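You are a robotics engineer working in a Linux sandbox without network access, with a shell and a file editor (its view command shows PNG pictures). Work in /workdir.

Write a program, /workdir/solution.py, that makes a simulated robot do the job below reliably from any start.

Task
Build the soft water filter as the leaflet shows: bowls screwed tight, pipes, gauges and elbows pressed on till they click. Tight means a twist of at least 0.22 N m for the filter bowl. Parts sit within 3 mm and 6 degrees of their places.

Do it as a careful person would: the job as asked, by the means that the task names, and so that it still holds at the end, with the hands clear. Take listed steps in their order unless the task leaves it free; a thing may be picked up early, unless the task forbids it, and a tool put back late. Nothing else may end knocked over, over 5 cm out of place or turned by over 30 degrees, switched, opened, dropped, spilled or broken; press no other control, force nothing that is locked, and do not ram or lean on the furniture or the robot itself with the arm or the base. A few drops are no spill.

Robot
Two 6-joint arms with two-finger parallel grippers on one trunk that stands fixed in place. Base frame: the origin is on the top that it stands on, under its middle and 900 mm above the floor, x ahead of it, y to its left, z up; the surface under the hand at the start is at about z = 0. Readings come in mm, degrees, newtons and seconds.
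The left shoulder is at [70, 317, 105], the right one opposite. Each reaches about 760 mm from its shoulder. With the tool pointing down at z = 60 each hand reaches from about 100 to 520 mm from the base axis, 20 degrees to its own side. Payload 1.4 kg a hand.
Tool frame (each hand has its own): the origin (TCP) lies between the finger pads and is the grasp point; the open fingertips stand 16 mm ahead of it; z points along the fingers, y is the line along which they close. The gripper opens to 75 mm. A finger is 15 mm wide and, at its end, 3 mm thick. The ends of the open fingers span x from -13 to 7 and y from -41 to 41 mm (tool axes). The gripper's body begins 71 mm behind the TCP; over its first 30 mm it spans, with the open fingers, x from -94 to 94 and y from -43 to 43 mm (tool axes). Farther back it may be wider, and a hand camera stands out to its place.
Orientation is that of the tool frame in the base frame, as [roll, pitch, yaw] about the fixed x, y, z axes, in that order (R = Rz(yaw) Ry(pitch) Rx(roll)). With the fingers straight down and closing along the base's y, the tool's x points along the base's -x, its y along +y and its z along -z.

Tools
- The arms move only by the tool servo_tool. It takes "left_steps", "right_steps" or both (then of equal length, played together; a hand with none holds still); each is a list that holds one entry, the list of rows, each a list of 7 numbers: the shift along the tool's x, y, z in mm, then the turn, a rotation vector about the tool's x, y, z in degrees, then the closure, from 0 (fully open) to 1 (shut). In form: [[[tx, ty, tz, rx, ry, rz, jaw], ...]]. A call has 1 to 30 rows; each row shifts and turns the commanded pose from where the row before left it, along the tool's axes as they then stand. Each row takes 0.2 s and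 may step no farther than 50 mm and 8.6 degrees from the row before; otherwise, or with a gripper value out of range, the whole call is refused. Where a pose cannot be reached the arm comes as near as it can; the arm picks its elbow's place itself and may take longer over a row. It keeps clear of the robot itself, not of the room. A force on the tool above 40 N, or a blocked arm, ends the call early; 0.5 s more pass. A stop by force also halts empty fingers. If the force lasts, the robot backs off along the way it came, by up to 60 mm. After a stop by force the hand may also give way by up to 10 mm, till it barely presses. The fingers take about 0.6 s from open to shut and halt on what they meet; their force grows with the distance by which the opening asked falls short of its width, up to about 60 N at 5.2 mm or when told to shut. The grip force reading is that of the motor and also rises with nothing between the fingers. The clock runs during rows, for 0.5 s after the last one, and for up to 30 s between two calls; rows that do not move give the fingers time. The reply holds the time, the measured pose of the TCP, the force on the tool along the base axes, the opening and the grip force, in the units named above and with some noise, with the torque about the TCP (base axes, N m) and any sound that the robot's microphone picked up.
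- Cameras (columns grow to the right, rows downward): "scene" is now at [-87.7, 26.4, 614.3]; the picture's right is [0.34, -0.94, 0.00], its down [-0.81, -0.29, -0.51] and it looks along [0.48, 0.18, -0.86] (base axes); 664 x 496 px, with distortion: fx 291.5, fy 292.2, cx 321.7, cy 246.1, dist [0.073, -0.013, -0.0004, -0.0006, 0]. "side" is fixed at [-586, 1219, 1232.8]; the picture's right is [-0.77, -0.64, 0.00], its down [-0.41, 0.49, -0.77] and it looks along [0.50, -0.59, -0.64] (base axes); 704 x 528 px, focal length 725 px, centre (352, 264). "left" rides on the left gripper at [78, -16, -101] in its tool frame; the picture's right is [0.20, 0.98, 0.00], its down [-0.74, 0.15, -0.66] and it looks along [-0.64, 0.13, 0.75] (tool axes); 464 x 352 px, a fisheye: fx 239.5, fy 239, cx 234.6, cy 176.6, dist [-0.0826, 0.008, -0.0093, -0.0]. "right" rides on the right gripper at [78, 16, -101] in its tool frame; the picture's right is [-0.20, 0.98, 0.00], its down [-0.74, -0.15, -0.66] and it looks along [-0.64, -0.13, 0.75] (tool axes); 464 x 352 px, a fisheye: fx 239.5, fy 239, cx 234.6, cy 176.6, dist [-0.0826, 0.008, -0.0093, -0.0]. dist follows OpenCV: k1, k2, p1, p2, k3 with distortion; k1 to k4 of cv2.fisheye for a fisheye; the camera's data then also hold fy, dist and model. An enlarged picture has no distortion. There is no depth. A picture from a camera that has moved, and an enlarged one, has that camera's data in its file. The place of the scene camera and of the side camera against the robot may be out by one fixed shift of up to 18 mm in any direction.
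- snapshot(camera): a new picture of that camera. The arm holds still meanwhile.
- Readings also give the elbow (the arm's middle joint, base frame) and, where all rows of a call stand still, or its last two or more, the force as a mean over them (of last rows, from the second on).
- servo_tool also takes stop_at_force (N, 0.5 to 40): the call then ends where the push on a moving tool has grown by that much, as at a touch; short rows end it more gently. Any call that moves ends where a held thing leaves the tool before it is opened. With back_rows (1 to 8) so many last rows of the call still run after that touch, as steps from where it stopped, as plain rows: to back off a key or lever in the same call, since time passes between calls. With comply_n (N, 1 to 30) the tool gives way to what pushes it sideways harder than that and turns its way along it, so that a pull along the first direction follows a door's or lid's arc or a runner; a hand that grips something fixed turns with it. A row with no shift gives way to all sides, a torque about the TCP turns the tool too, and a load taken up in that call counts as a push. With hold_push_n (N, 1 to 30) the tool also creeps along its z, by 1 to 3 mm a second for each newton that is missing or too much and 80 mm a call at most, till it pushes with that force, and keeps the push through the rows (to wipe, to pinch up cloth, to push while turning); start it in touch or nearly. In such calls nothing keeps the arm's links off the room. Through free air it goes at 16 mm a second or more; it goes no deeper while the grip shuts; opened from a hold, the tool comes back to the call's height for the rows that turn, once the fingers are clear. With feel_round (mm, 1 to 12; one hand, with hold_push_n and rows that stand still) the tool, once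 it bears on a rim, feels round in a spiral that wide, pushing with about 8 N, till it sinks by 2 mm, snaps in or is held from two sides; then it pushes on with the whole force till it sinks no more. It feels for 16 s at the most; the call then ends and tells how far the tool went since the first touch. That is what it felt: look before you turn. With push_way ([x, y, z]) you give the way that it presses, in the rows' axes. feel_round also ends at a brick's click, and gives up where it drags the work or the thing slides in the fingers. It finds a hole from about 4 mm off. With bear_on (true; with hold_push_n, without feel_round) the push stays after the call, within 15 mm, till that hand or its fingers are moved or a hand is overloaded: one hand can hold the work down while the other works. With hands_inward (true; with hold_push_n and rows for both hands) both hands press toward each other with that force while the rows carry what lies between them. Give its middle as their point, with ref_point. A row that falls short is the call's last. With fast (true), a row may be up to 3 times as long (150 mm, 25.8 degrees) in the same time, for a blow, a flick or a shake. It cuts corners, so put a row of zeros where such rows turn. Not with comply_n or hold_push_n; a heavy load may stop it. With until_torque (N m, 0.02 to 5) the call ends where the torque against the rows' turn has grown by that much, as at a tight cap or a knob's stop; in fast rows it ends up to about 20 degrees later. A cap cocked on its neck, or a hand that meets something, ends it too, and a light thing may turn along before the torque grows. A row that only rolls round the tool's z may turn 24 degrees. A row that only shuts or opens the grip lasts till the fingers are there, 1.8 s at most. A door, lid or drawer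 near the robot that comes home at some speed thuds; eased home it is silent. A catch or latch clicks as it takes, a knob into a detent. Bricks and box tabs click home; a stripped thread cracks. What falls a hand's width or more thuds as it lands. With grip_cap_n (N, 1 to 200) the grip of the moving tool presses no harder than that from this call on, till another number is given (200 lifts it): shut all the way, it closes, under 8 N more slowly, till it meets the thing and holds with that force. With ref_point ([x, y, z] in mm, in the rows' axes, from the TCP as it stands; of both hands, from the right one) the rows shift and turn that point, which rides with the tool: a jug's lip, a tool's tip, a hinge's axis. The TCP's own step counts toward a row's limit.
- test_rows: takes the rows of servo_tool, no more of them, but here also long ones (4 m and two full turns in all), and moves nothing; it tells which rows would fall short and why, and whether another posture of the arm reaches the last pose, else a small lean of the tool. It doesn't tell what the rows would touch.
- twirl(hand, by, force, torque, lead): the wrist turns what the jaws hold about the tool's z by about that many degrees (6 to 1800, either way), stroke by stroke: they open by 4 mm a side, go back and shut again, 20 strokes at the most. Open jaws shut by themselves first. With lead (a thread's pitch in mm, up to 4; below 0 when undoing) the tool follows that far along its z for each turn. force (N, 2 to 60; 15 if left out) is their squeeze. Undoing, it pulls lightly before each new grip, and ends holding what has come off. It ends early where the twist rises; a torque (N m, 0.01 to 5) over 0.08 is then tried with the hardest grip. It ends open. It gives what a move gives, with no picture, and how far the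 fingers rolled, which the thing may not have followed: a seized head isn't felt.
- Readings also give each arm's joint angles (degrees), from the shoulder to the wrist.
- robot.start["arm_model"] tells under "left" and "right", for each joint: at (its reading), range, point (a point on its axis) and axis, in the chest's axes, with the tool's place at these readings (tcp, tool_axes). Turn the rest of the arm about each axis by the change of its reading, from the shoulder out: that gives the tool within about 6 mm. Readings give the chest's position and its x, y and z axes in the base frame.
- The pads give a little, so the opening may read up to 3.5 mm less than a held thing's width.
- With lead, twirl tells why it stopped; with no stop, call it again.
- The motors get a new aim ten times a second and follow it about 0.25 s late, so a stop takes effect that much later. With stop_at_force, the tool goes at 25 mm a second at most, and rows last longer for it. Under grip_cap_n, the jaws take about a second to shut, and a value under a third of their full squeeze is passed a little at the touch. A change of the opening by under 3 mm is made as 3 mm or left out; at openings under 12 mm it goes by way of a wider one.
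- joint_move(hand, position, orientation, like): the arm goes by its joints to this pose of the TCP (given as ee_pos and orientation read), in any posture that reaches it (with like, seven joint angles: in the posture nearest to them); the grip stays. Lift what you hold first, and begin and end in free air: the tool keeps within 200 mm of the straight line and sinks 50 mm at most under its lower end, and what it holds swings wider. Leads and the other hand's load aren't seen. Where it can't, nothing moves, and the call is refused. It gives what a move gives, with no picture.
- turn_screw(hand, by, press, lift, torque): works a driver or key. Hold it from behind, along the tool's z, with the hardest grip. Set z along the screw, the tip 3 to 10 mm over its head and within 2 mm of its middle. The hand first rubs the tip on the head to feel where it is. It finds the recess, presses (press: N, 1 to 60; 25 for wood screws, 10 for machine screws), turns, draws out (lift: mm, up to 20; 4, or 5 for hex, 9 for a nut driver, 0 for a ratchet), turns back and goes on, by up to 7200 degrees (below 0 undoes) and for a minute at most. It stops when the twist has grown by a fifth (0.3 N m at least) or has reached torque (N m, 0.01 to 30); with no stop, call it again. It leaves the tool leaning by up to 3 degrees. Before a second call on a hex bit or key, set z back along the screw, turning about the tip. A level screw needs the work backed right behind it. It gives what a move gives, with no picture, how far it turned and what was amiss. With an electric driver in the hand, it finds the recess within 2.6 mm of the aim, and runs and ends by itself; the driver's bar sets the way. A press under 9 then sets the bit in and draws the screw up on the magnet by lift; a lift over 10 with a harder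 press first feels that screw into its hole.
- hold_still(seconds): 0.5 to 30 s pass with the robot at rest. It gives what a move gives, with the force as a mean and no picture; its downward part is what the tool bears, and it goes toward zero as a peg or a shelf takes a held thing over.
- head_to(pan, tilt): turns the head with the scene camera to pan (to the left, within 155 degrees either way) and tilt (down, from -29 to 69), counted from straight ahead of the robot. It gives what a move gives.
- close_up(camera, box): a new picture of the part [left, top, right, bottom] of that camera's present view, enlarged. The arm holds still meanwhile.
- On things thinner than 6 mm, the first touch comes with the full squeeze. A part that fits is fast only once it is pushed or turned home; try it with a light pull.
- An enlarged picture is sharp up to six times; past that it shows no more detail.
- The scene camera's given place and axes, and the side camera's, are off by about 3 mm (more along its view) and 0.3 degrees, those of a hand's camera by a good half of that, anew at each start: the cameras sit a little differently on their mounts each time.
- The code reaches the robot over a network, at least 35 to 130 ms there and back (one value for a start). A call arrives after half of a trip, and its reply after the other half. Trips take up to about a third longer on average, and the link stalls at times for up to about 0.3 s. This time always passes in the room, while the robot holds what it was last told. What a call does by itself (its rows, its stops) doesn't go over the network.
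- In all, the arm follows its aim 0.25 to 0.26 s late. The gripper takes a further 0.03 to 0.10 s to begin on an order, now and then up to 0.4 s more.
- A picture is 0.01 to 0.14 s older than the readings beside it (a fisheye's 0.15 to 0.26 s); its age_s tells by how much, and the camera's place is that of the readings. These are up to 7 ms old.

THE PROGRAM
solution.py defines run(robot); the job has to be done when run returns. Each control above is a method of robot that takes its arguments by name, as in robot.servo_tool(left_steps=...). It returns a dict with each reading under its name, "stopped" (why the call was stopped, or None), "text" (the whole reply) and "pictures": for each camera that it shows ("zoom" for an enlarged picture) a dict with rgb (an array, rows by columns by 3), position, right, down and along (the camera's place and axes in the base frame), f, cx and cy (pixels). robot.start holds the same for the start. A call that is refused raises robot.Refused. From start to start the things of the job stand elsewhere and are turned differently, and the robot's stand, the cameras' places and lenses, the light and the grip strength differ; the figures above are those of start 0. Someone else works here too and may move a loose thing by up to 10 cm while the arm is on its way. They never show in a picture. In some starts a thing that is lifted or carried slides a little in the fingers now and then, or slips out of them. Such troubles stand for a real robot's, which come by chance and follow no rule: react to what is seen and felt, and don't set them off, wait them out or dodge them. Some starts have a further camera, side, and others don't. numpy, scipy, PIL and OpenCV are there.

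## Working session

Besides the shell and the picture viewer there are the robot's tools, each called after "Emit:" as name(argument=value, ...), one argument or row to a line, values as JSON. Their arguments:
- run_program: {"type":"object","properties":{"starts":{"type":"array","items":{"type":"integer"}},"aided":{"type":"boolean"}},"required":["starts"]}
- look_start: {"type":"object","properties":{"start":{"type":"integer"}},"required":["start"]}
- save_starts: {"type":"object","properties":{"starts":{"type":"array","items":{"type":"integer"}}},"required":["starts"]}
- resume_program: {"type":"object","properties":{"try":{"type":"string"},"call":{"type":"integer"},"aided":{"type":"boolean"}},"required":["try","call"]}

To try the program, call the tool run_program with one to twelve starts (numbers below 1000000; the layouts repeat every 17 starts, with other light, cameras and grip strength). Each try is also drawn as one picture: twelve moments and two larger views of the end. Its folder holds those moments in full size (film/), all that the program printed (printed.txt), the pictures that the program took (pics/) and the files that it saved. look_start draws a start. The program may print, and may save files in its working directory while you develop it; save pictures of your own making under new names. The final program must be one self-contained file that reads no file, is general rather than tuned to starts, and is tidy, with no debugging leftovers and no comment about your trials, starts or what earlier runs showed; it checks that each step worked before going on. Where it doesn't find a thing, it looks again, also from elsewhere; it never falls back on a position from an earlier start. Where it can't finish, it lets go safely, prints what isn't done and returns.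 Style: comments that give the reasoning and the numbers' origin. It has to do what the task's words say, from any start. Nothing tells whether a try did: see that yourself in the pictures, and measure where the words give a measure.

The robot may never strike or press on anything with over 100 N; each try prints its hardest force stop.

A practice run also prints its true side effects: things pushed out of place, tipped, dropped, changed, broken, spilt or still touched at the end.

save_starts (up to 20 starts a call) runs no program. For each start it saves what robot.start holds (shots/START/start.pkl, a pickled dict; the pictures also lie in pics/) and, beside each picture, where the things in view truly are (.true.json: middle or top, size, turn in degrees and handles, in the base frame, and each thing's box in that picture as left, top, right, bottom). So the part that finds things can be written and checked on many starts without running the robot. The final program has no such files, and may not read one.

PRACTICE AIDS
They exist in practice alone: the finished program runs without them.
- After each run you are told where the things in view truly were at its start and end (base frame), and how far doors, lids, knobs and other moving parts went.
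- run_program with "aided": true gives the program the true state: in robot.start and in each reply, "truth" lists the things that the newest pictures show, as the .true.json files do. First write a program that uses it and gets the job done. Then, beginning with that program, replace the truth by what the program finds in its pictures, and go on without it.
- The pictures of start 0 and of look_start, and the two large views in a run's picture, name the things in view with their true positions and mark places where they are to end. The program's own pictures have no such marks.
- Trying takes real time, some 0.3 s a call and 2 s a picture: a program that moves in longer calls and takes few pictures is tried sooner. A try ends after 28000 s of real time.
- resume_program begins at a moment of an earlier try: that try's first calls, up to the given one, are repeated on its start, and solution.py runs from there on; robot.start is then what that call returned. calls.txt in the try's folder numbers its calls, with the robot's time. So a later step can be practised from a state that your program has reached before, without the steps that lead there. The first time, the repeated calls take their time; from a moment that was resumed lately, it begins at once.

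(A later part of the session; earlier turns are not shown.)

```bash
cd /workdir; sed -n 1,420p /tmp/rel.py
```

```text
"""Builds the soft water filter in the order of its leaflet.

Lengths are in mm, angles in degrees, forces in N and torques in N m.
"""
import itertools
import re

import cv2
import numpy as np
from scipy.spatial import ConvexHull

# ---------------------------------------------------------------------------
# Poses (4 x 4 matrices)
# ---------------------------------------------------------------------------

X_AXIS, Y_AXIS, UP = np.eye(3)
RAD = np.pi / 180


def turn(vector):
    """The rotation matrix of a rotation vector."""
    return cv2.Rodrigues(np.asarray(vector, float) * RAD)[0]


def angle_vector(rotation):
    """The rotation vector of a rotation matrix."""
    return cv2.Rodrigues(np.ascontiguousarray(rotation))[0].ravel() / RAD


def pose(place=(0, 0, 0), rotation=None):
    result = np.eye(4)
    result[:3, 3] = place
    if rotation is not None:
        result[:3, :3] = rotation
    return result


def inverse(frame):
    return pose(-frame[:3, :3].T @ frame[:3, 3], frame[:3, :3].T)


def apply(frame, points):
    return np.asarray(points, float) @ frame[:3, :3].T + frame[:3, 3]


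def nudged(frame, step):
    """The frame shifted by step[:3] and turned about its origin by step[3:], in outer axes."""
    return pose(frame[:3, 3] + step[:3], turn(step[3:]) @ frame[:3, :3])


def difference(frame, start):
    """The step that nudges start into frame."""
    return np.r_[frame[:3, 3] - start[:3, 3], angle_vector(frame[:3, :3] @ start[:3, :3].T)]


def raised(frame, height):
    return pose(frame[:3, 3] + height * UP, frame[:3, :3])


def unit(vectors):
    return vectors / (np.linalg.norm(vectors, axis=-1, keepdims=True) + 1e-12)


def heading(vector):
    return np.arctan2(vector[1], vector[0]) / RAD


def tilt(frame):
    """The angle between the frame's z and the vertical."""
    return np.arccos(np.clip(frame[2, 2], -1, 1)) / RAD


def facing(frame):
    """The turn about the vertical that gives y the heading of the frame's y."""
    return turn((heading(frame[:3, 1]) - 90) * UP)


def spun(frame, angle):
    """The frame turned about its own z."""
    return frame @ pose(rotation=turn(angle * UP))


def lever(arm):
    """Carries a step of a rigid body from one point to another that lies `arm` away."""
    result = np.eye(6)
    result[:3, 3:] = np.cross(np.eye(3), arm).T * RAD
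    return result


def spread(shift, height, lean, spin):
    """The covariance of a pose: sideways, upward, tilt and turn about the vertical."""
    return np.diag(np.square([shift, shift, height, lean, lean, spin], dtype=float))


# ---------------------------------------------------------------------------
# Shapes. Sizes were measured on enlarged pictures of the kit and the gripper.
# ---------------------------------------------------------------------------

class Solid:
    """A convex body, for telling what is hidden and what is in the way."""

    def __init__(self, points):
        self.points = np.asarray(points, float)
        self.hull = ConvexHull(self.points)
        planes = np.unique(self.hull.equations.round(4), axis=0)
        self.normals, self.offsets = planes[:, :3].T, planes[:, 3]

    def skin(self, spacing=5.0):
        """Points along the body's edges."""
        ends = self.points[self.hull.simplices[:, [[0, 1], [1, 2], [2, 0]]].reshape(-1, 2)]
        points = np.vstack([np.linspace(a, b, int(np.linalg.norm(b - a) / spacing) + 2) for a, b in ends])
        return points[np.unique((points // spacing), axis=0, return_index=True)[1]]

    def distance(self, points):
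        """Never more than the true distance; negative inside."""
        return (points @ self.normals + self.offsets).max(-1)

    def hides(self, eye, points, margin):
        """Which lines of sight pass through the body, grown by the margin."""
        near = eye @ self.normals + self.offsets - margin
        fall = near - (points @ self.normals + self.offsets - margin)
        fall[np.abs(fall) < 1e-9] = 1e-9
        crossing = near / fall
        enters = np.where(fall > 0, crossing, 0).max(-1)
        return enters < np.where(fall < 0, crossing, 1).min(-1).clip(max=1)


def circle(count):
    angles = np.linspace(0, 2 * np.pi, count, endpoint=False)
    return np.c_[np.cos(angles), np.sin(angles), 0 * angles]


def box(x, y, z):
    return Solid(list(itertools.product(x, y, z)))


def drum(profile, frame=np.eye(4)):
    """The convex body that (radius, height) pairs sweep about the frame's z."""
    return Solid(apply(frame, np.vstack([r * circle(20) + z * UP for r, z in profile])))


def edges(points, along, outward, colour):
    """Edge samples, one a row: place, direction, the side away from `colour`, its number."""
    rows = np.empty((len(points), 10))
    rows[:, :3], rows[:, 3:6], rows[:, 6:9] = points, along, outward
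    rows[:, 9] = list(COLOURS).index(colour)
    return rows


class Lathe:
    """A turned surface. The profile runs up its outside as (radius, height, colour from here on).

    A change of colour shows as an edge inside the outline.
    """

    def __init__(self, profile, frame=np.eye(4), count=48, closed=False):
        self.frame, self.count, self.closed = frame, count, closed
        self.corners = np.array([corner[:2] for corner in profile], float)
        self.colours = [corner[2] for corner in profile]
        runs = np.roll(self.corners, -1, 0) - self.corners
        self.lengths, self.runs = np.linalg.norm(runs, axis=1), unit(runs)
        self.faces = len(profile) - (not closed)

    def solid(self):
        return drum([corner for corner in self.corners if corner[0]], self.frame)

    def outline(self, eye):
        """The edges seen from the eye, before asking what hides them."""
        eye = apply(inverse(self.frame), eye)
        radial, rows = circle(self.count), [np.empty((0, 10))]
        around = np.cross(UP, radial)
        for i in range(self.faces):
            (r, z), (dr, dz), colour = self.corners[i], self.runs[i], self.colours[i]
            if dz > 0.3 and self.lengths[i] > 2:
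                # Where the line of sight grazes this cone.
                cosine = (r + dr * (eye[2] - z) / dz) / (np.hypot(*eye[:2]) + 1e-9)
                count = int(np.clip(self.lengths[i] * self.count / 60, 2, 20))
                runs = (np.arange(count)[:, None] + 0.5) * self.lengths[i] / count
                for side in (-1, 1) if abs(cosine) < 1 else ():
                    angle = heading(eye) * RAD + side * np.arccos(cosine)
                    out = np.array([np.cos(angle), np.sin(angle), 0])
                    along = dr * out + dz * UP
                    rows.append(edges(r * out + z * UP + runs * along, along, out, colour))
            if r == 0 or not (i or self.closed):
                continue
            # The rim between this face and the one before it.
            (br, bz), before = self.runs[i - 1], self.colours[i - 1]
            points = r * radial + z * UP
            lower, upper = bz * radial - br * UP, dz * radial - dr * UP
            sees_lower = ((eye - points) * lower).sum(1) > 0
            sees_upper = ((eye - points) * upper).sum(1) > 0
            convex = br * dz - bz * dr > 1e-6
            onward = (br + dr) * radial + (bz + dz) * UP
            for chosen, outward, inside in (
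                    (sees_lower & ~sees_upper & convex, lower + upper, before),
                    (sees_upper & ~sees_lower & convex, lower + upper, colour),
                    (sees_lower & sees_upper & (before != colour), -onward, colour)):
                rows.append(edges(points[chosen], around[chosen], outward[chosen], inside))
        rows = np.vstack(rows)
        rows[:, :9] = (rows[:, :9].reshape(-1, 3) @ self.frame[:3, :3].T).reshape(-1, 9)
        rows[:, :3] += self.frame[:3, 3]
        return rows


class Shape:
    """A part: its origin is the middle of its mouth, with z up when it is fitted.

    core: points that show the part's colour from wherever they are seen.
    period: the turn about z after which it looks the same, 0 if it is round.
    leans: the turns about y at which it may come to rest if it falls over.
    """

    def __init__(self, colour, lathes, solids, core, period=0, leans=(90,), opaque=True):
        self.lathes, self.solids, self.period, self.leans, self.opaque = lathes, solids, period, leans, opaque
        self.look = self.fallen_look = colour, core
        self.skin = np.vstack([solid.skin() for solid in solids])
        self.corners = np.vstack([solid.points for solid in solids])
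        self.height = self.corners[:, 2].max()
        self.middle = self.height / 2 * UP
        self.radius = np.linalg.norm(self.corners - self.middle, axis=1).max()

    def rest(self, lean):
        """Its pose when it is turned about y and touches z = 0, with its middle over the origin."""
        rotation = turn(lean * Y_AXIS)
        return pose(-np.r_[rotation[:2] @ self.middle, (self.corners @ rotation[2]).min()], rotation)

    def outline(self, eye):
        rows = np.vstack([lathe.outline(eye) for lathe in self.lathes])
        for solid in self.solids if self.opaque else ():
            rows = rows[~solid.hides(eye, rows[:, :3], -0.25)]
        return rows


def tube(radius, low, high, chamfer, colour):
    """The profile of a chamfered cylinder."""
    return [(0, low, colour), (radius - chamfer, low, colour), (radius, low + chamfer, colour),
            (radius, high - chamfer, colour), (radius - chamfer, high, colour), (0, high, colour)]


def body(profile, frame=np.eye(4)):
    return drum([corner[:2] for corner in profile if corner[0]], frame)


def hoops(radius, heights, count=6):
    return np.vstack([radius * circle(count) + z * UP for z in heights])


def make_ring():
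    section = (26.75, 2.5) + 2.58 * (circle(8) @ turn(22.5 * UP))[:, :2]
    lathe = Lathe([(*corner, "red") for corner in section], count=64, closed=True)
    # It has no side to lie on, but may end propped against another part.
    return Shape("red", [lathe], [drum([(29, 0), (29, 5)])], hoops(26.7, [2.5], 24), leans=(32,), opaque=False)


def make_cartridge(colour):
    foot, head = tube(18.95, 0, 5, 1, colour), tube(18.95, 70, 75, 1, colour)
    side = [(18.4, 5, colour), (18.4, 70, colour)]
    return Shape(colour, [Lathe(foot[:4]), Lathe(side), Lathe(head[2:])],
                 [body(tube(18.5, 0, 75, 0.8, colour))], hoops(14, [4, 26, 49, 71]))


def make_bowl():
    collar = [(0, 0, "navy"), (27.9, 0, "navy"), (28.3, 0.4, "navy"), (28.3, 11.5, "navy")]
    glass = [(27.5, 11.5, "glass"), (27.5, 79, "glass")]
    cap = [(0, 79.2, "navy"), (28, 79.2, "navy"), (28, 88, "navy"), (24, 92, "navy"), (0, 92, "navy")]
    return Shape("navy", [Lathe(collar), Lathe(glass), Lathe(cap)],
                 [body(collar), body(glass), body(cap)], np.vstack([hoops(23, [86], 12), hoops(10, [86])]))


def make_gauge():
    socket, case = tube(8.9, 0, 16, 0.6, "brass"), tube(16.9, 20, 36, 1.5, "steel")
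    case.insert(5, (14.85, 36, "white"))
    gauge = Shape("white", [Lathe(socket[:4]), Lathe(case)], [drum([(9, 0), (9, 20)]), body(case)],
                  np.vstack([hoops(11, [36], 12), hoops(5, [36])]), leans=(69, 90, 180))
    gauge.fallen_look = "brass", hoops(5, [3, 8])  # the dial may face away
    return gauge


def make_post(height, colour, y=0):
    """An upright of a pipe."""
    profile = [(0, 0), (8.45, 0), (8.95, 0.5), (8.95, height - 1), (7.95, height), (0, height)]
    return Lathe([(*corner, colour) for corner in profile], pose(y * Y_AXIS))


def make_link():
    bar = Lathe(tube(6.95, -8, 8, 0, "grey")[2:4], pose((0, 0, 23), turn((-90, 0, 0))))
    lathes = [make_post(32, "grey", -16), make_post(32, "grey", 16), bar]
    core = np.vstack([hoops(6, [4, 16, 28], 4) + y * Y_AXIS for y in (-16, 16)] + [hoops(4, [23], 4)])
    return Shape("grey", lathes, [lathe.solid() for lathe in lathes], core, period=180)


def make_elbow(colour):
    """The spout points along y."""
    spout = Lathe(tube(5.5, 7, 24, 0.6, colour)[2:], pose((0, 0, 25), turn((-90, 0, 0))))
    lathes = [make_post(34, colour), spout]
    core = np.vstack([hoops(6, [4, 16, 30], 4)] + [hoops(2, [25], 3) + y * Y_AXIS for y in (15, 20)])
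    return Shape(colour, lathes, [lathe.solid() for lathe in lathes], core, period=360, leans=(90, -90))


class BlockShape:
    """The origin is the middle of the top; x points to the necks and y to the inlet."""

    THICKNESS, FILLET = 30, 5.2
    NECKS = [np.array([32., y, 0]) for y in (90, 0, -90)]  # sediment, carbon, resin
    NECK_HEIGHT, SPIGOT_HEIGHT = 13, 22
    NIPPLES = [np.array([-46., y, 0]) for y in (140, 98, 60, 28, -28, -60, -98, -140)]
    NIPPLE_HEIGHT = 13.6

    def __init__(self):
        nipple = [(3.9, 0, "brass"), (3.9, self.NIPPLE_HEIGHT - 1.4, "brass"),
                  (2.5, self.NIPPLE_HEIGHT, "brass"), (0, self.NIPPLE_HEIGHT, "brass")]
        self.lathes = [Lathe([(5, 0, "white")] + nipple, pose(at), 20) for at in self.NIPPLES]
        self.slab = box((-70, 70), (-160, 160), (-self.THICKNESS, 0))
        self.studs = [body(nipple, pose(at)) for at in self.NIPPLES]
        for at in self.NECKS:
            self.studs += [drum([(23.2, 0), (23.2, self.NECK_HEIGHT)], pose(at)),
                           drum([(5, 0), (5, self.SPIGOT_HEIGHT)], pose(at))]
        self.skin = np.vstack([solid.skin() for solid in [self.slab] + self.studs])
        # For hiding, the slab is lower, so that it doesn't hide what lies on it.
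        self.solids = [box((-70, 70), (-160, 160), (-self.THICKNESS, -4))] + self.studs
        self.core = np.array(list(itertools.product((-60, -28, 60), range(-148, 149, 37), [0])), float)
        rows, radial = [], circle(24)
        for neck in self.NECKS:
            label = np.array([-7.8, neck[1], 0])
            for side in (-1, 1):
                rows.append(edges(label + side * 5.45 * X_AXIS + np.outer(range(-24, 25, 4), Y_AXIS),
                                  Y_AXIS, -side * X_AXIS, "white"))
                rows.append(edges(label + side * 25.9 * Y_AXIS + np.outer(range(-4, 5, 2), X_AXIS),
                                  X_AXIS, -side * Y_AXIS, "white"))
            rows.append(edges(neck + 20.35 * radial + self.NECK_HEIGHT * UP,
                              np.cross(UP, radial), -radial, "white"))
        self.marks = np.vstack(rows)

    def outline(self, eye):
        rows = [self.marks] + [lathe.outline(eye) for lathe in self.lathes]
        for out, along, half, length in ((X_AXIS, Y_AXIS, 70, 150), (Y_AXIS, X_AXIS, 160, 60)):
            for outward in (out, -out):
                # The line of sight grazes the rounded edge, unless it sees the side below.
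                axis = outward * (half - self.FILLET) - self.FILLET * UP
                normal = unit(np.cross(along, axis - eye))
                normal *= np.sign(normal @ outward)
                if normal[2] > 0.05:
                    runs = np.outer(range(-length, length + 1, 6), along)
                    rows.append(edges(axis + self.FILLET * normal + runs, along, normal, "white"))
        rows = np.vstack(rows)
        for solid in self.studs:
            rows = rows[~solid.hides(eye, rows[:, :3], -0.25)]
        return rows


# A ring comes on a rack of two short bars, which stick out from under it.
RACK_HEIGHT = 7
RACK = np.vstack([box((side * 19, side * 33), (-4, 4), (0, RACK_HEIGHT)).skin(3) for side in (1, -1)])


class Fingertips:
    """The outline of the open fingers as their own camera sees them, in tool axes."""

    def __init__(self):
        back, rows = np.arange(1.5, 24, 1.5), []  # distances from the tip
        for mirror in np.array([(1, 1, 1), (1, -1, 1)]):
            inner = np.c_[-3 - 1.05 * back + 0.009 * back ** 2, 37.5 + 0 * back, 16 - back]
            outer = np.c_[7.5 + 0 * back, 39.87 + 0.18 * back, 16 - back]
            tip = np.array([(7, y, 15.7) for y in (38.2, 38.5, 38.8, 39.1)])
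            rows += [edges(inner * mirror, (1, 0, 1), (-1, 0, 1), "black"),
                     edges(outer * mirror, mirror * (0, -0.18, 1), mirror * Y_AXIS, "black"),
                     edges(tip * mirror, Y_AXIS, UP, "black")]
        self.rows = np.vstack(rows)

    def outline(self, _eye):
        return self.rows


# A finger's cross-sections: (z, x of its back, x of its front, its thickness), in tool axes.
FINGER = [(16, -3, 7, 3), (-4, -23, 8, 7), (-24, -42, 9, 14), (-44, -70, 10, 23), (-62, -94, 11, 28)]
FINGER_SOLIDS = [Solid([(x, y, z) for z, back, front, thickness in pair
                        for x in (back, front) for y in (0, thickness)])
                 for pair in zip(FINGER, FINGER[1:])]
# The palm, the wrist's barrel, and the camera on its stalk, which stands to either side.
BODY_SOLIDS = [box((-94, 12), (-45, 45), (-100, -60)), box((-78, -10), (-34, 34), (-240, -100)),
               box((-10, 70), (-24, 24), (-135, -105)), box((62, 96), (-32, 32), (-126, -88))]
# The camera's line of sight to the grasp point, ending short of what is held.
SIGHT = Solid([(78, y, -101) for y in (-16, 16)] + [(x, y, -20) for x in (12, 40) for y in (-22, 22)])


def finger_frames(tool, opening):
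    return [tool @ pose((0, side * opening / 2, 0), np.diag([1., side, 1])) for side in (1, -1)]


def hand_solids(tool, opening):
    """The gripper as (pose, solids) pairs."""
    return [(frame, FINGER_SOLIDS) for frame in finger_frames(tool, opening)] + [(tool, BODY_SOLIDS)]


def finger_solids(tool, opening):
    """What the hand's own camera sees of the gripper."""
    return hand_solids(tool, opening)[:2] + [(tool, BODY_SOLIDS[:1])]


# ---------------------------------------------------------------------------
# Vision: fitting a shape's outline to pictures
# ---------------------------------------------------------------------------

# Colours once the block is balanced to grey: the middle and half the range of log(R/G),
# the same of log(B/G), and the least and the most brightness (0 to 255).
COLOURS = {
    "red": (1.0, 0.3, -0.3, 0.2, 25, 255),
    "orange": (0.53, 0.15, -0.76, 0.28, 45, 255),
    "brass": (0.38, 0.2, -0.6, 0.35, 20, 255),
    "green": (-0.7, 0.35, -0.64, 0.25, 25, 255),
    "blue": (-0.52, 0.35, 0.57, 0.2, 35, 255),
    "navy": (-0.33, 0.22, 0.33, 0.15, 12, 110),
    "glass": (0, 0.2, 0, 0.25, 30, 190),
    "white": (0.02, 0.07, -0.03, 0.09, 110, 255),
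    "grey": (0, 0.05, 0.02, 0.07, 40, 160),
    "black": (0.02, 0.12, -0.01, 0.12, 0, 45),
    "board": (0.2, 0.13, -0.22, 0.17, 15, 170),
    "steel": (0.12, 0.2, -0.15, 0.25, 35, 255),
}
```

```bash
cd /workdir; sed -n 420,860p /tmp/rel.py
```

```text
def likeness(rgb, colour):
    """How well pixels match a colour, from 0 to 1."""
    red, red_range, blue, blue_range, least, most = COLOURS[colour]
    logs = np.log(np.maximum(rgb, 0) + 8)  # the 8 calms the noise of dark pixels
    level = np.log(np.maximum(rgb, 0).mean(-1) + 8)
    dim = np.maximum(np.log(least + 8) - level, level - np.log(most + 8)).clip(min=0)
    off = (((logs[..., 0] - logs[..., 1] - red) / red_range) ** 2
           + ((logs[..., 2] - logs[..., 1] - blue) / blue_range) ** 2 + (dim / 0.15) ** 2)
    return 1 / (1 + (off / 2) ** 2)


def sample(image, pixels):
    """Reads an image at a two-dimensional array of pixel positions."""
    pixels = pixels.astype(np.float32)
    return cv2.remap(image, pixels[..., 0], pixels[..., 1], cv2.INTER_LINEAR,
                     borderMode=cv2.BORDER_REPLICATE)


def camera_pose(picture):
    """The camera's pose as the robot reports it (its axes come rounded)."""
    left, _, right = np.linalg.svd(np.array([picture[k] for k in ("right", "down", "along")]).T)
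    return pose(picture["position"], left @ right)


class View:
    """A picture together with the best estimate of its camera's pose."""

    def __init__(self, picture, frame, balance=1.0):
        self.picture, self.frame, self.balance = picture, frame, balance
        self.image = cv2.GaussianBlur((picture["rgb"] * balance).astype(np.float32), (0, 0), 0.8)
        self.size = np.array(self.image.shape[1::-1])

    def project(self, points):
        data = self.picture
        x, y, z = np.moveaxis(apply(inverse(self.frame), points), -1, 0)
        if data.get("model") == "fisheye":
            radius = np.hypot(x, y) + 1e-9
            angle = np.arctan2(radius, z).clip(max=1.35)  # the polynomial folds back further out
            scale = angle * np.polyval([*data["dist"][::-1], 1], angle ** 2) / radius
            x, y = x * scale, y * scale
        else:
            x, y = x / np.maximum(z, 1), y / np.maximum(z, 1)
            if "dist" in data:
                k1, k2, p1, p2, k3 = data["dist"]
                square = np.minimum(x * x + y * y, 3)
                scale = 1 + square * (k1 + square * (k2 + square * k3))
                x, y = (x * scale + 2 * p1 * x * y + p2 * (square + 2 * x * x),
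                        y * scale + 2 * p2 * x * y + p1 * (square + 2 * y * y))
        pixels = np.stack([data["f"] * x + data["cx"], data.get("fy", data["f"]) * y + data["cy"]], -1)
        return pixels - 0.5  # the camera's data count from the first pixel's corner

    def shows(self, points, border=4):
        pixels = self.project(points)
        ahead = unit(points - self.frame[:3, 3]) @ self.frame[:3, 2]
        # The fisheye's image circle ends 60 degrees off its axis.
        return ((pixels > border) & (pixels < self.size - border)).all(-1) & (ahead > 0.52)


def hidden(eye, points, bodies, margin=1.5):
    """Which points lie behind any of the (pose, solids) pairs."""
    result = np.zeros(len(points), bool)
    for frame, solids in bodies:
        back = np.linalg.inv(frame)
        local_eye, local = apply(back, eye), apply(back, points)
        for solid in solids:
            result |= solid.hides(local_eye, local, margin)
    return result


class Outline:
    """A shape's visible edge samples in one view, and how they move with its pose."""

    def __init__(self, view, frame, rows):
        rows = rows[view.shows(apply(frame, rows[:, :3]))]
        self.view, self.rows, self.colours = view, rows, rows[:, 9].astype(int)
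        points = apply(frame, rows[:, :3])
        self.pixels = view.project(points)
        slope = np.stack([view.project(points + 0.1 * axis) - self.pixels for axis in np.eye(3)], -1) * 10
        along = np.einsum("nij,nj->ni", slope, rows[:, 3:6] @ frame[:3, :3].T)
        outward = np.einsum("nij,nj->ni", slope, rows[:, 6:9] @ frame[:3, :3].T)
        normals = unit(along[:, ::-1] * (-1, 1))
        self.normals = normals * np.sign((normals * outward).sum(1, keepdims=True))
        self.scale = np.linalg.norm(slope, axis=(1, 2)) / np.sqrt(2)  # pixels per mm
        self.motion = np.concatenate([slope, np.cross((points - frame[:3, 3])[:, None], slope) * RAD], -1)

    def match(self, rgb):
        """The likeness of readings (one row a sample) to each sample's own colour."""
        result = np.zeros(rgb.shape[:-1])
        for number in np.unique(self.colours):
            chosen = self.colours == number
            result[chosen] = likeness(rgb[chosen], list(COLOURS)[number])
        return result

    def rough_step(self, covariance):
        """The step within the covariance that best lays the outline over edges of its colours.

        Each sample scores a grid of shifts once; thousands of poses then cost one look-up each.
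        """
        view, half = self.view, 16
        drift = np.sqrt(np.einsum("nij,jk,nik->n", self.motion, covariance, self.motion) / 2)
        cell = max(1.0, 3 * np.median(drift) / half)
        image = cv2.GaussianBlur(view.image, (0, 0), 0.6 * cell)
        grid = np.stack(np.meshgrid(*[np.arange(-half, half + 1)] * 2, indexing="ij"), -1).reshape(-1, 2)
        keep = slice(None, None, len(self.pixels) // 250 + 1)
        part = self.subset(keep)
        places = part.pixels[:, None] + cell * grid
        across = max(2, 1.5 * cell) * part.normals[:, None]
        inner, outer = sample(image, places - across), sample(image, places + across)
        contrast = np.linalg.norm(inner - outer, axis=-1)
        inside, outside = part.match(inner), part.match(outer)
        scores = contrast / (contrast + 25) * (0.3 + 0.7 * inside) + 0.5 * (inside - outside)
        root, random = np.linalg.cholesky(covariance), np.random.default_rng(0)
        motion = part.motion @ root / cell
        tries, rows = random.normal(0, 1.3, (3000, 6)), np.arange(len(scores))
        for width in (0.5, 0.3, 0.2, 0.1, 0.05):
            cells = np.rint(np.tensordot(tries, motion, (1, 2))).astype(int).clip(-half, half) + half
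            merit = scores[rows, cells[..., 0] * (2 * half + 1) + cells[..., 1]].mean(1)
            best = tries[np.argsort(0.004 * (tries ** 2).sum(1) - merit)[:15]]
            tries = np.vstack([best, np.repeat(best, 60, 0) + random.normal(0, width, (900, 6))])
        return root @ best[0]

    def subset(self, chosen):
        part = object.__new__(Outline)
        part.__dict__ = {name: value if name == "view" else value[chosen]
                         for name, value in self.__dict__.items()}
        return part

    def nearest_edges(self, reach):
        """For each sample the best edge within reach (mm): offset (pixels), weight, colour match."""
        reach = np.maximum(reach * self.scale, 1.6)[:, None]
        half = 2 * int(reach.max() + 4)
        offsets = np.arange(-half, half + 1) / 2
        rgb = sample(self.view.image, self.pixels[:, None] + offsets[:, None] * self.normals[:, None])
        contrast = np.linalg.norm(np.roll(rgb, 2, 1) - np.roll(rgb, -2, 1), axis=-1)
        inside = np.roll(self.match(rgb), 5, 1)
        before, after = np.roll(contrast, 1, 1), np.roll(contrast, -1, 1)
        peak = (contrast >= before) & (contrast > after) & (np.abs(offsets) <= reach)
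        # A contrast of 6 levels over two pixels is the least that stands out from the grain.
        merit = peak * (contrast > 6) * contrast / (contrast + 20) * (0.3 + 0.7 * inside)
        best = (np.arange(len(rgb)), (merit * np.exp(-(offsets / reach) ** 2)).argmax(1))
        bend = np.minimum(before - 2 * contrast + after, -1e-6)[best]
        offset = offsets[best[1]] + 0.5 * np.clip((before - after)[best] / (2 * bend), -0.5, 0.5)
        return offset, np.minimum(1, 2 * merit[best]), inside[:, half]


class Fit:
    """A shape's pose in a view, given a guess and its covariance, and the bodies that may hide it.

    frame, covariance: the result. information: what the picture alone tells.
    support: the share of the visible outline that lies on edges; colour: that has its colour;
    seen: the share of the outline that is visible at all.
    """

    def __init__(self, view, shape, guess, covariance, bodies=(), rough=True):
        self.view, self.shape, self.guess, self.bodies = view, shape, guess, bodies
        self.frame, self.covariance, self.information = guess, covariance, np.zeros((6, 6))
        self.support = self.colour = self.seen = self.quality = self.count = 0
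        line = self.outline()
        if not line:
            return
        if rough:
            self.frame = nudged(guess, line.rough_step(covariance))
        for reach in (3, 2, 1.2, 0.8, 0.6):
            line = self.outline()
            if not line:
                return
            offset, weight, colour = line.nearest_edges(reach)
            motion, scale = np.einsum("ni,nij->nj", line.normals, line.motion), line.scale
            # An edge is placed to 0.3 pixels, the model to 0.1 mm. Neighbours err alike, so all
            # the samples together count as no more than 40. Blur can also swell the whole outline,
            # which would pass for nearness: that swelling is a seventh unknown.
            noise = np.hypot(0.3, 0.1 * scale)
            motion = np.c_[motion, 0.5 * noise]
            prior = np.eye(7)
            prior[:6, :6] = np.linalg.inv(covariance)
            trust = weight * min(1, 40 / len(weight)) / noise ** 2
            strayed, step = np.r_[difference(self.frame, guess), 0], np.zeros(7)
            for width in np.array([0.6, 0.4, 0.25, 0.25]) * reach:
                share = trust / (1 + ((offset - motion @ step) / np.maximum(width * scale, noise)) ** 2) ** 2
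                normal = motion.T * share @ motion + prior
                step = np.linalg.solve(normal, motion.T * share @ offset - prior @ strayed)
            self.frame = nudged(self.frame, step[:6])
        self.covariance = np.linalg.inv(normal)[:6, :6]
        self.information = np.linalg.inv(self.covariance) - prior[:6, :6]
        on_edge = (weight > 0.15) & (np.abs(offset - motion @ step) < np.maximum(0.9, 0.35 * scale))
        self.support, self.colour, self.count = on_edge.mean(), colour.mean(), on_edge.sum()
        self.quality = self.support * (0.3 + 0.7 * self.colour) * min(1, self.seen / 0.5)

    def outline(self):
        """The visible outline at the present pose, or None if it is too short to go by."""
        eye = self.view.frame[:3, 3]
        rows = self.shape.outline(apply(inverse(self.frame), eye))
        visible = rows[~hidden(eye, apply(self.frame, rows[:, :3]), self.bodies)]
        line = Outline(self.view, self.frame, visible)
        self.seen = len(line.rows) / len(rows)
        return line if len(line.rows) >= 12 else None


def best_fit(view, shape, guesses, covariance, bodies):
    """The best supported of the fits from several guesses; one that shows little counts less."""
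    return max((Fit(view, shape, guess, covariance, bodies) for guess in guesses),
               key=lambda fit: fit.support * min(1, fit.count / 30))


def dial_turn(view, frame):
    """How far an upright gauge is turned from the frame. Its needle rests 129 degrees from x."""
    spokes = np.einsum("r,aj->arj", np.arange(3, 10), circle(180)) + SHAPES["gauge"].height * UP
    logs = np.log(sample(view.image, view.project(apply(frame, spokes))) + 8)
    redness = (logs[..., 0] - logs[..., 1]).mean(1)
    # The needle stands out by some 0.3, the grain by 0.02. If it is hidden, the frame is taken to be right.
    return 2 * redness.argmax() - 129 if redness.max() > np.median(redness) + 0.08 else 0


class Ground:
    """A view laid onto level planes, so that a shape's colour can be sought everywhere at once."""

    def __init__(self, view, low, high, cell=2.0):
        self.view, self.cell, self.pixels, self.layers = view, cell, {}, {}
        self.grid = np.stack(np.meshgrid(np.arange(low[0], high[0], cell), np.arange(low[1], high[1], cell),
                                         [0], indexing="ij"), -1)[:, :, 0]
        self.image = cv2.GaussianBlur(view.image, (0, 0), 0.8)
        self.matches = {}

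    def layer(self, height, colour):
        """The likeness to a colour of what is seen in line with each cell."""
        height = 3 * round(height / 3)
        if height not in self.pixels:
            points = self.grid + height * UP
            self.pixels[height] = self.view.project(points).astype(np.float32), self.view.shows(points, 1)
        if colour not in self.matches:
            self.matches[colour] = likeness(self.image, colour).astype(np.float32)
        if (height, colour) not in self.layers:
            pixels, shown = self.pixels[height]
            self.layers[height, colour] = sample(self.matches[colour], pixels) * shown
        return self.layers[height, colour]

    def spots(self, colour, core, rests, size):
        """Poses at which a shape's core has its colour and the surroundings don't, best first.

        rests: its possible poses at x = y = 0. size: the width of the surroundings.
        """
        best, which = np.zeros(self.grid.shape[:2], np.float32), np.zeros(self.grid.shape[:2], int)
        for number, rest in enumerate(rests):
            score = sum(np.roll(self.layer(z, colour), (-round(x / self.cell), -round(y / self.cell)), (0, 1))
                        for x, y, z in apply(rest, core)) / len(core)
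            score = cv2.blur(score, (3, 3)) - 0.8 * cv2.blur(score, (int(size / self.cell),) * 2)
            which[score > best] = number
            best = np.maximum(best, score)
        apart = np.ones((int(size / self.cell / 4) * 2 + 1,) * 2)
        cells = np.argwhere((best == cv2.dilate(best, apart)) & (best > 0.22))
        cells = sorted(map(tuple, cells), key=lambda cell: -best[cell])
        return [pose(self.grid[cell]) @ rests[which[cell]] for cell in cells]


SHAPES = {
    "ring": make_ring(),
    "sediment cartridge": make_cartridge("white"),
    "carbon cartridge": make_cartridge("black"),
    "resin cartridge": make_cartridge("orange"),
    "bowl": make_bowl(),
    "link pipe": make_link(),
    "gauge": make_gauge(),
    "inlet elbow": make_elbow("blue"),
    "outlet elbow": make_elbow("green"),
}
BLOCK, FINGERTIPS = BlockShape(), Fingertips()



# ---------------------------------------------------------------------------
# The arms
# ---------------------------------------------------------------------------

class Trouble(Exception):
    """A step did not go as meant; the caller may look again and repeat it."""


def hand_pose(place, yaw, pitch):
    """Fingers down, leaning by pitch toward the heading yaw; the camera is on the near side."""
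    return pose(place, turn(yaw * UP) @ turn(-pitch * Y_AXIS) @ np.diag([-1., 1, -1]))


class Arm:
    """One arm: its kinematics, how its readings err, and its motion.

    The readings are up to 6 degrees off, so a Kalman filter learns from the hand camera's views
    of the block: six joint offsets, the sag of three joints, the place of the base, and a rest
    that only holds near the posture in which it was seen.
    """

    JOINTS = [0, 1, 3, 4, 5, 6]  # the third of the seven readings is a placeholder
    OFFSETS, SAG, BASE, REST = slice(0, 6), slice(6, 9), slice(9, 15), slice(15, 24)
    PRIOR = np.array([1.5, 1.5, 1.5, 2.5, 2.5, 2.5, 0.15, 0.2, 1, 12, 12, 12, 0.4, 0.4, 0.1,
                      0.1, 0.1, 0.1, 0.15, 0.15, 0.15, 0.4, 0.4, 0.4])
    # From pressing on the block: N m per degree, and the degrees that friction holds a joint back.
    STIFFNESS = np.array([1.4, 1.4, 1.4, 0.175, 0.175, 0.175])
    FRICTION = np.array([0.18, 0.46, 0.5, 0.33, 0.3, 0.27])
    FULL_OPENING = 75.0

    def __init__(self, robot, side):
        self.robot, self.side = robot, side
        model, chest = robot.start["arm_model"][side], np.array(robot.start["chest position"])
        self.rest_joints = np.array(model["at"])[self.JOINTS]
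        # The robot keeps each joint 1.5 degrees inside its range.
        self.limits = np.array(model["range"])[self.JOINTS] + (1.7, -1.7)
        self.limits[2, 0] = max(self.limits[2, 0], 20)  # a straighter elbow is hard to steer
        self.pivots = np.array(model["point"])[self.JOINTS] + chest
        self.axes = unit(np.array(model["axis"])[self.JOINTS])
        left, _, right = np.linalg.svd(np.array(model["tool_axes"]).T)
        self.rest_tool = pose(model["tcp"] + chest, left @ right)
        self.base = self.pivots[0] * (1, 1, 0)
        self.lens = robot.start["pictures"][side]
        self.read_mount = self.mount = inverse(self.rest_tool) @ camera_pose(self.lens)
        self.errors, self.covariance = np.zeros(len(self.PRIOR)), np.diag(self.PRIOR ** 2)
        self.joints, self.lag = self.rest_joints, np.zeros(6)  # lag: commanded less read angles
        self.opening, self.balance, self.clicks = self.FULL_OPENING, np.ones(3), 0
        self.reading, self.parked = robot.start, False
        self.part = self.grip = self.held = None  # what the fingers hold, how, and its pose in the tool
        self.source = None  # its pose when they took it

    # ----- kinematics

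    def chain(self, joints):
        """The tool's pose, and the joints' pivots and axes."""
        frame, pivots, axes = np.eye(4), [], []
        for pivot, axis, angle in zip(self.pivots, self.axes, joints - self.rest_joints):
            pivots.append(apply(frame, pivot))
            axes.append(frame[:3, :3] @ axis)
            rotation = turn(axis * angle)
            frame = frame @ pose(pivot - rotation @ pivot, rotation)
        return frame @ self.rest_tool, np.array(pivots), np.array(axes)

    @staticmethod
    def jacobian(point, pivots, axes):
        return np.vstack([np.cross(axes, point - pivots).T * RAD, axes.T])

    def loads(self, joints):
        """Rough gravity torques; the filter learns their scale."""
        tool, pivots, axes = self.chain(joints)
        centres = np.array([pivots[1:3].mean(0), pivots[2:4].mean(0), pivots[3], pivots[4],
                            apply(tool, (-40, 0, -110))])
        weights = np.outer([0.009, 0.009, 0.004, 0.004, 0.007], -UP)  # N, scaled from mm to m
        return np.array([np.cross(centres[j - 1:] - pivots[j], weights[j - 1:]).sum(0) @ axes[j]
                         for j in (1, 2, 3)])

    def corrections(self, joints):
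        """What to add to the read angles, and the frame in which the arm then stands."""
        rest, base = self.errors[self.REST], self.errors[self.BASE]
        angles = self.errors[self.OFFSETS] + rest[:6]
        angles[1:4] += self.errors[self.SAG] * self.loads(joints)
        return angles, nudged(pose(self.base), base + np.r_[rest[6:], 0, 0, 0]) @ pose(-self.base)

    def tool_at(self, joints):
        angles, stand = self.corrections(joints)
        return stand @ self.chain(joints + angles)[0]

    @property
    def tool(self):
        """Where the tool truly is, as far as is known."""
        return self.tool_at(self.joints)

    def nearest(self, goal, seed=None, firmness=4.0, margin=0.0):
        """The readings within the joints' limits that bring the tool nearest to the goal.

        A degree of its turn counts as `firmness` mm.
        """
        if seed is None:  # a bent arm that faces the goal
            seed = np.array([0, 15, 90, 60, 90, 0.])
            ahead = heading(self.chain(seed)[0][:3, 3] - self.base)
            seed[0] = (heading(goal[:3, 3] - self.base) - ahead) * self.axes[0, 2]
        low, high = self.limits[:, 0] + margin, self.limits[:, 1] - margin
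        joints, weights = seed.clip(low, high), np.repeat([1, firmness], 3)
        for _ in range(2):
            angles, stand = self.corrections(joints)
            aim = inverse(stand) @ goal
            for _ in range(15):
                tool, pivots, axes = self.chain(joints + angles)
                miss = difference(aim, tool) * weights
                slope = self.jacobian(tool[:3, 3], pivots, axes) * weights[:, None]
                for _ in range(3):
                    step = np.linalg.solve(slope.T @ slope + 0.002 * np.eye(6), slope.T @ miss)
                    stuck = ((joints <= low) & (step < 0)) | ((joints >= high) & (step > 0))
                    if not stuck.any():
                        break
                    slope[:, stuck] = 0
                joints = (joints + step * 30 / max(30, np.abs(step).max())).clip(low, high)
                if np.abs(step).max() < 0.05:
                    break
        return joints

    def room(self, joints):
        """Degrees to the nearest joint limit."""
        return np.minimum(joints - self.limits[:, 0], self.limits[:, 1] - joints).min()

    def foot_gap(self, joints):
        """How far the hand is from where the robot stops it, lest it meet its own arm.

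        By test_rows, the camera's body keeps 64 mm from the upper arm and stays over or beside
        the foot's plate, and the fingers keep 140 mm from the foot's axis.
        """
        tool, (_, shoulder, elbow, *_), _ = self.chain(joints)
        camera = apply(tool, self.read_mount[:3, 3] + (3, 0, -11))
        upward = unit(elbow - shoulder)
        beside = camera - shoulder - max(0, (camera - shoulder) @ upward) * upward
        return min(np.linalg.norm(beside) - 64, max(np.linalg.norm((camera - self.base)[:2]) - 130, camera[2] - 70),
                   np.linalg.norm((tool[:3, 3] - self.base)[:2]) - 140)

    def solve(self, goal, seed=None):
        """The readings at which the tool is truly at the goal, or None."""
        joints = self.nearest(goal, seed)
        return joints if np.abs(difference(goal, self.tool_at(joints))).max() < 0.5 else None

    def stretch(self, joints, force, point):
        """How far to aim past the joints' angles to push down with a force at a point of the tool.

        Where the robot would refuse that aim, the push leans outward, by up to 12 degrees.
        """
        tool, pivots, axes = self.chain(joints)
        slope = self.jacobian(apply(tool, point), pivots, axes)[:3] * 1e-3 / RAD / self.STIFFNESS
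        for lean in np.linspace(0, 0.21, 8):
            stretch = force * (lean * unit((tool[:3, 3] - self.base) * (1, 1, 0)) - UP) @ slope
            if not force or self.foot_gap(joints + stretch) > 10:
                break
        return stretch

    # ----- what the camera teaches

    def sensitivity(self, point):
        """How the hand's pose about a point depends on each error."""
        angles, stand = self.corrections(self.joints)
        _, pivots, axes = self.chain(self.joints + angles)
        slope = self.jacobian(point, apply(stand, pivots), axes @ stand[:3, :3].T)
        return np.hstack([slope, slope[:, 1:4] * self.loads(self.joints), lever(point - self.base),
                          slope, np.eye(6)[:, :3]])

    def doubt(self, point):
        """The covariance of the hand's pose about a point."""
        slope = self.sensitivity(point)
        return slope @ self.covariance @ slope.T
```

View /workdir/runs/037_start82/film.png

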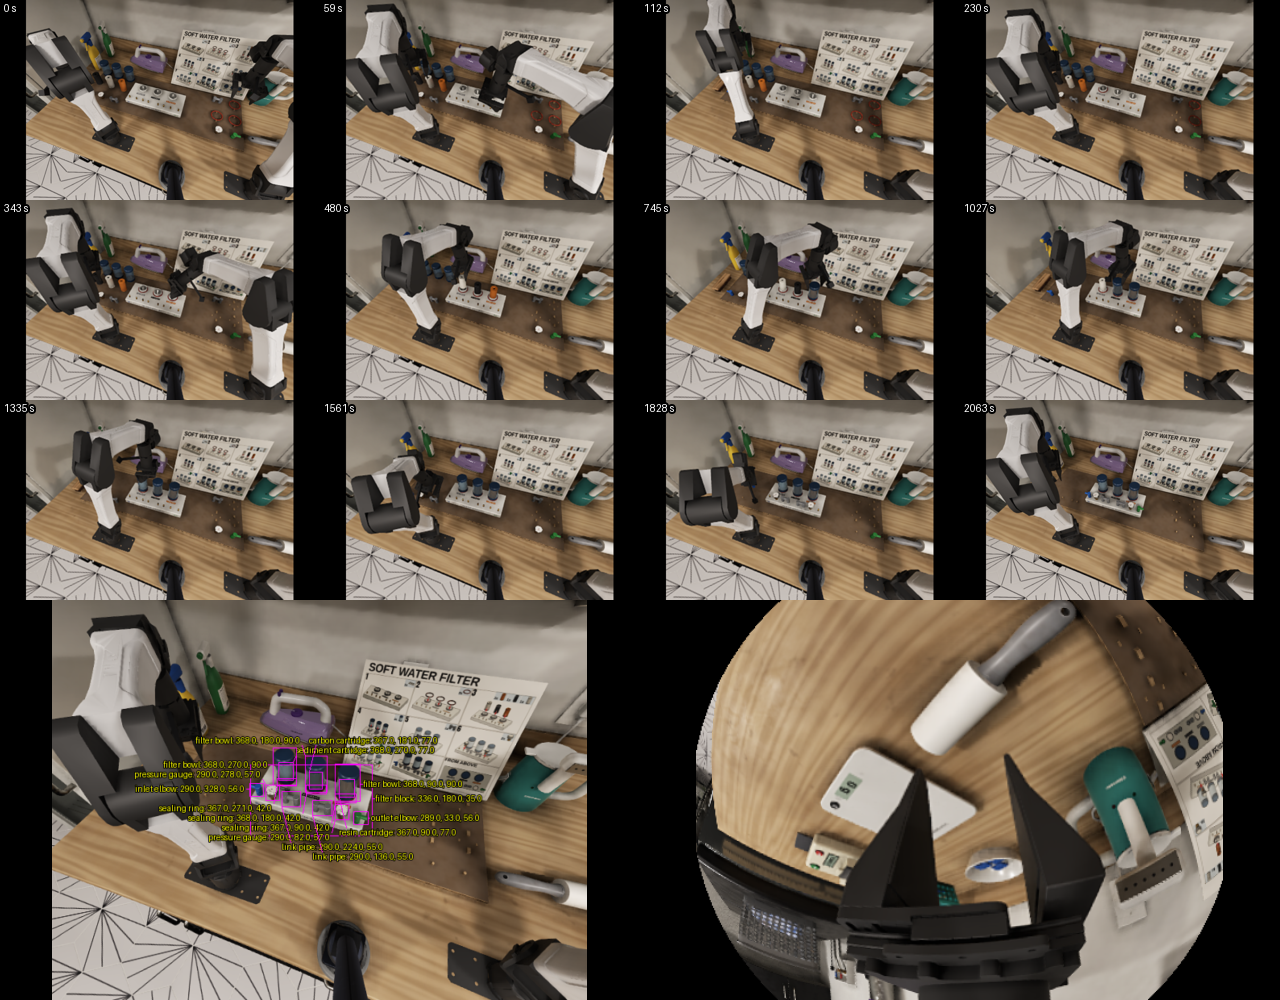

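```bash
cd /workdir; ls runs/037_start82/film runs/037_start82/pics | head -40; cat runs/037_start82/printed.txt; cat dev/lg.py; cat dev/sh.py; grep -n "bowl" runs/037_start82/trace.txt | head -60
```

```text
runs/037_start82/film:
00_0s.png
01_59s.png
02_112s.png
03_230s.png
04_343s.png
05_480s.png
06_745s.png
07_1027s.png
08_1335s.png
09_1561s.png
10_1828s.png
11_2063s.png

runs/037_start82/pics:
000_left.json
000_left.png
000_right.json
000_right.png
000_scene.json
000_scene.png
000_side.json
000_side.png
007_scene.json
007_scene.png
008_zoom.json
008_zoom.png
009_zoom.json
009_zoom.png
010_zoom.json
010_zoom.png
011_zoom.json
011_zoom.png
012_zoom.json
012_zoom.png
014_zoom.json
014_zoom.png
015_zoom.json
015_zoom.png
019_zoom.json
The filter is built.
cpu 390
# lg.py RUN START from to : per-call readings
from lib import *
L=load(int(sys.argv[1]),sys.argv[2])
for i in range(int(sys.argv[3]),min(len(L),int(sys.argv[4])+1)):
    n,k,r,_=L[i]
    if n!='servo_tool': print(i,n); continue
    s='left' if 'left_steps' in k else 'right'; rows=np.array(k[s+'_steps'][0])
    print(i,s[0],len(rows),rows[:,:6].sum(0),r[s+'_ee_pos'],np.array(r[s+'_joint angles'])[[0,1,3,4,5,6]],r[s+'_force'],r[s+'_width'])
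# python3 sh.py RUN START call call ... : overlays of the traced fits at those calls (or plain pictures)
from lib import *
run,st=int(sys.argv[1]),sys.argv[2]; L=load(run,st); F=fits(run,st,L); ims=[]
for c in sys.argv[3:]:
    plain=c.endswith('p'); c=int(c.rstrip('p')); G=[] if plain else [f for f in F if f.call==c][-6:]
    for f in G: ims.append(show(f,text='%d %s %s'%(c,f.kind[:8],f.text[-30:]),size=440))
    if not G:
        for p in L[c][2].get('pictures',{}).values():
            im=rgb(p)['rgb'][...,::-1]; im=cv2.resize(im,(440,int(440*im.shape[0]/im.shape[1]))); cv2.putText(im,str(c),(3,14),0,.5,(255,255,0),1); ims.append(im)
mont(ims,'/workdir/m.png',4)
8:   9 ~  try bowl 0 [450.7 388.2  18.9] s0.79 c0.93 v1.00 q0.75 n118
9:   9 ~  try bowl 0 [433.6 577.2  18.3] s0.49 c0.22 v0.25 q0.11 n18
92:   9 ~  try bowl 0 [450.8 388.3  18.7] s0.75 c0.93 v0.84 q0.72 n95
93:   9 ~  try bowl 0 [430.  455.3  18.2] s0.39 c0.33 v0.83 q0.21 n48
164:   9 ~  try bowl 0 [ 504.5 -218.    17.9] s0.29 c0.34 v1.00 q0.16 n43
234:   9    found bowl [450.8 388.4  64.9] 0 0.09 0.00 0.75
266:  35 ~  try bowl 0 [451.9 477.6  18.2] s0.86 c0.90 v0.92 q0.80 n116
304:  37 ~  try bowl 0 [450.5 477.6  20. ] s0.73 c0.81 v0.92 q0.63 n98
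319:  38    found bowl [450.6 476.6  66. ] 0 0.06 0.00 0.63
321:  40 ~  try bowl 0 [453.5 560.6  18.6] s0.63 c0.83 v1.00 q0.56 n93
322:  41 ~  try bowl 0 [452.2 560.3  20.3] s0.76 c0.79 v1.00 q0.64 n111
323:  41    found bowl [452.4 560.   66.3] 0 0.14 0.00 0.64
455: 240    checkpoint resin bowl 240
456: 240  SEAT resin bowl left [450.6 476.6  20. ] pitch 30 yaw 0.06 -29.9 cost 0.52 0.59 0.15
459: 243    inspect bowl [-0.1 -1.2 -0.5  0.3 -0.1 -0. ] [450.5 475.5  19.5] s0.81 c0.83 v1.00 q0.71 n119
461: 245    inspect bowl [ 0.5 -0.9 -0.3  0.2 -0.1 -0. ] [451.  474.4  19.5] s0.83 c0.77 v1.00 q0.70 n122
463: 249    slid? bowl [ 0.4  1.2 -0.1  0.7 -1.3 -0.8] s0.81 c0.74 v0.86 q0.66 n103 0.82
464: 249    held bowl [ 0.2  1.1 -0.1  0.4 -0.7 -0.2] [39.8  0.4 76.3] s0.82 c0.74 v0.83 q0.67 n100
466: 252    slid? bowl [-0.2 -0.3 -0.  -0.2  0.6  0.5] s0.84 c0.81 v0.82 q0.73 n101 0.87
467: 252    held bowl [-0.3 -0.4  0.  -0.4  0.6  0. ] [39.8 -0.1 76.3] s0.87 c0.81 v0.81 q0.76 n104
470: 259    slid? bowl [ 0.4 -0.4 -0.1 -0.4 -0.9  0. ] s0.73 c0.78 v0.82 q0.62 n88 0.86
471: 259    held bowl [-0.  -0.2 -0.  -0.1  0.   0. ] [39.8 -0.3 76.3] s0.86 c0.80 v0.81 q0.74 n102
474: 263    slid? bowl [ 0.4 -0.2 -0.1 -0.3 -0.9 -0.1] s0.75 c0.78 v0.82 q0.63 n90 0.88
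475: 263    held bowl [ 0. -0.  0. -0.  0.  0.] [39.7 -0.3 76.3] s0.88 c0.81 v0.81 q0.76 n105
480: 267    slid? bowl [ 0.4  0.8 -0.1  0.9 -0.2 -0.9] s0.85 c0.69 v0.81 q0.66 n101 0.84
481: 267    held bowl [ 0.   0.5  0.   0.3 -0.  -0. ] [39.9  0.1 76.2] s0.84 c0.69 v0.81 q0.66 n100
484: 274    slid? bowl [ 0.1  0.2 -0.   0.3 -0.2 -0.3] s0.81 c0.69 v0.81 q0.63 n96 0.78
485: 274    held bowl [ 0.1  0.2  0.   0.3 -0.1 -0. ] [39.9  0.4 76.2] s0.78 c0.69 v0.81 q0.61 n93
488: 280    slid? bowl [ 0.   0.  -0.   0.1  0.  -0. ] s0.78 c0.69 v0.81 q0.61 n93 0.80
489: 280    held bowl [ 0.  0. -0.  0.  0. -0.] [39.9  0.4 76.2] s0.80 c0.69 v0.81 q0.63 n95
592: 438    checkpoint carbon bowl 438
593: 438  SEAT carbon bowl left [450.8 388.4  18.9] pitch 30 yaw 0.09 -29.9 cost 0.52 0.59 0.12
596: 441    inspect bowl [-0.1  1.9  0.2  0.1  0.   0. ] [450.7 390.3  19.1] s0.86 c0.86 v1.00 q0.78 n127
598: 443    inspect bowl [-0.3  0.5 -0.3  0.1  0.1  0. ] [450.4 390.6  18.7] s0.82 c0.82 v1.00 q0.72 n121
600: 448    slid? bowl [ 0.   0.3  0.   0.6 -1.1 -0.4] s0.73 c0.77 v0.86 q0.62 n93 0.82
601: 448    held bowl [-0.3  0.1  0.   0.  -0.  -0. ] [40.6  0.4 75.1] s0.82 c0.76 v0.82 q0.68 n98
603: 451    slid? bowl [ 0.7  0.1 -0.1  0.  -1.3 -0.3] s0.82 c0.79 v0.86 q0.70 n104 0.81
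604: 451    held bowl [ 0.4  0.1 -0.1  0.1 -0.7 -0. ] [40.4  0.7 75.4] s0.81 c0.79 v0.84 q0.69 n100
607: 458    slid? bowl [ 0.2 -0.1 -0.  -0.2 -0.5  0. ] s0.80 c0.79 v0.87 q0.68 n102 0.79
608: 458    held bowl [ 0.1 -0.1 -0.  -0.1 -0.4  0. ] [40.3  0.7 75.5] s0.79 c0.80 v0.87 q0.68 n101
613: 462    slid? bowl [ 0.1  0.1  0.1  0.1 -0.4 -0.1] s0.78 c0.71 v0.86 q0.62 n99 0.87
614: 462    held bowl [-0.4  0.3  0.2  0.2  0.7 -0. ] [40.5  0.8 75. ] s0.87 c0.68 v0.82 q0.67 n104
617: 466    slid? bowl [ 0.7 -0.3 -0.2 -0.5 -1.1  0. ] s0.84 c0.68 v0.82 q0.66 n102 0.89
618: 466    held bowl [ 0.1 -0.2 -0.1 -0.2  0.2 -0. ] [40.5  0.7 75.2] s0.89 c0.68 v0.82 q0.69 n107
722: 624    checkpoint sediment bowl 624
723: 624  SEAT sediment bowl left [452.4 560.   20.3] pitch 45 yaw 45.1 0.08 cost 1.7 1.5 0.15
726: 628    inspect bowl [-3.5  1.3 -1.2  0.2  0.2  0. ] [448.9 561.3  19.1] s0.88 c0.60 v0.97 q0.63 n125
728: 630    inspect bowl [ 0.1 -0.1 -0.2  0.3 -0.1 -0. ] [449.8 561.1  19.7] s0.90 c0.58 v1.00 q0.63 n132
730: 633    slid? bowl [ 2.1  2.2 -4.  -0.1 -0.7  0.3] s0.69 c0.87 v0.80 q0.63 n81 0.86
731: 633    held bowl [ 0.  -0.2 -0.9  0.3 -0.1  0. ] [56.   0.2 63.7] s0.86 c0.68 v0.81 q0.66 n102
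733: 636    slid? bowl [ 5.3  0.5 -9.2  0.1  0.3 -0.1] s0.71 c0.86 v0.84 q0.64 n87 0.85
734: 636    held bowl [ 1.6  0.  -4.8  0.  -0.9 -0. ] [58.2  0.2 68.3] s0.85 c0.77 v0.84 q0.71 n104
736: 640    slid? bowl [ 4.4  0.7 -5.6  0.5  2.5 -0.4] s0.66 c0.92 v0.83 q0.62 n80 0.84
737: 640    held bowl [ 0.1  0.1 -0.   0.1 -0.  -0. ] [58.2  0.2 68.4] s0.84 c0.77 v0.84 q0.70 n103
741: 643    slid? bowl [ 3.2  1.3 -8.1  0.6 -1.3 -0.6] s0.66 c0.74 v0.85 q0.54 n83 0.82
742: 643    held bowl [-0.3  0.  -5.1 -0.  -0.1 -0. ] [61.9  0.2 71.8] s0.82 c0.67 v0.88 q0.64 n107
```

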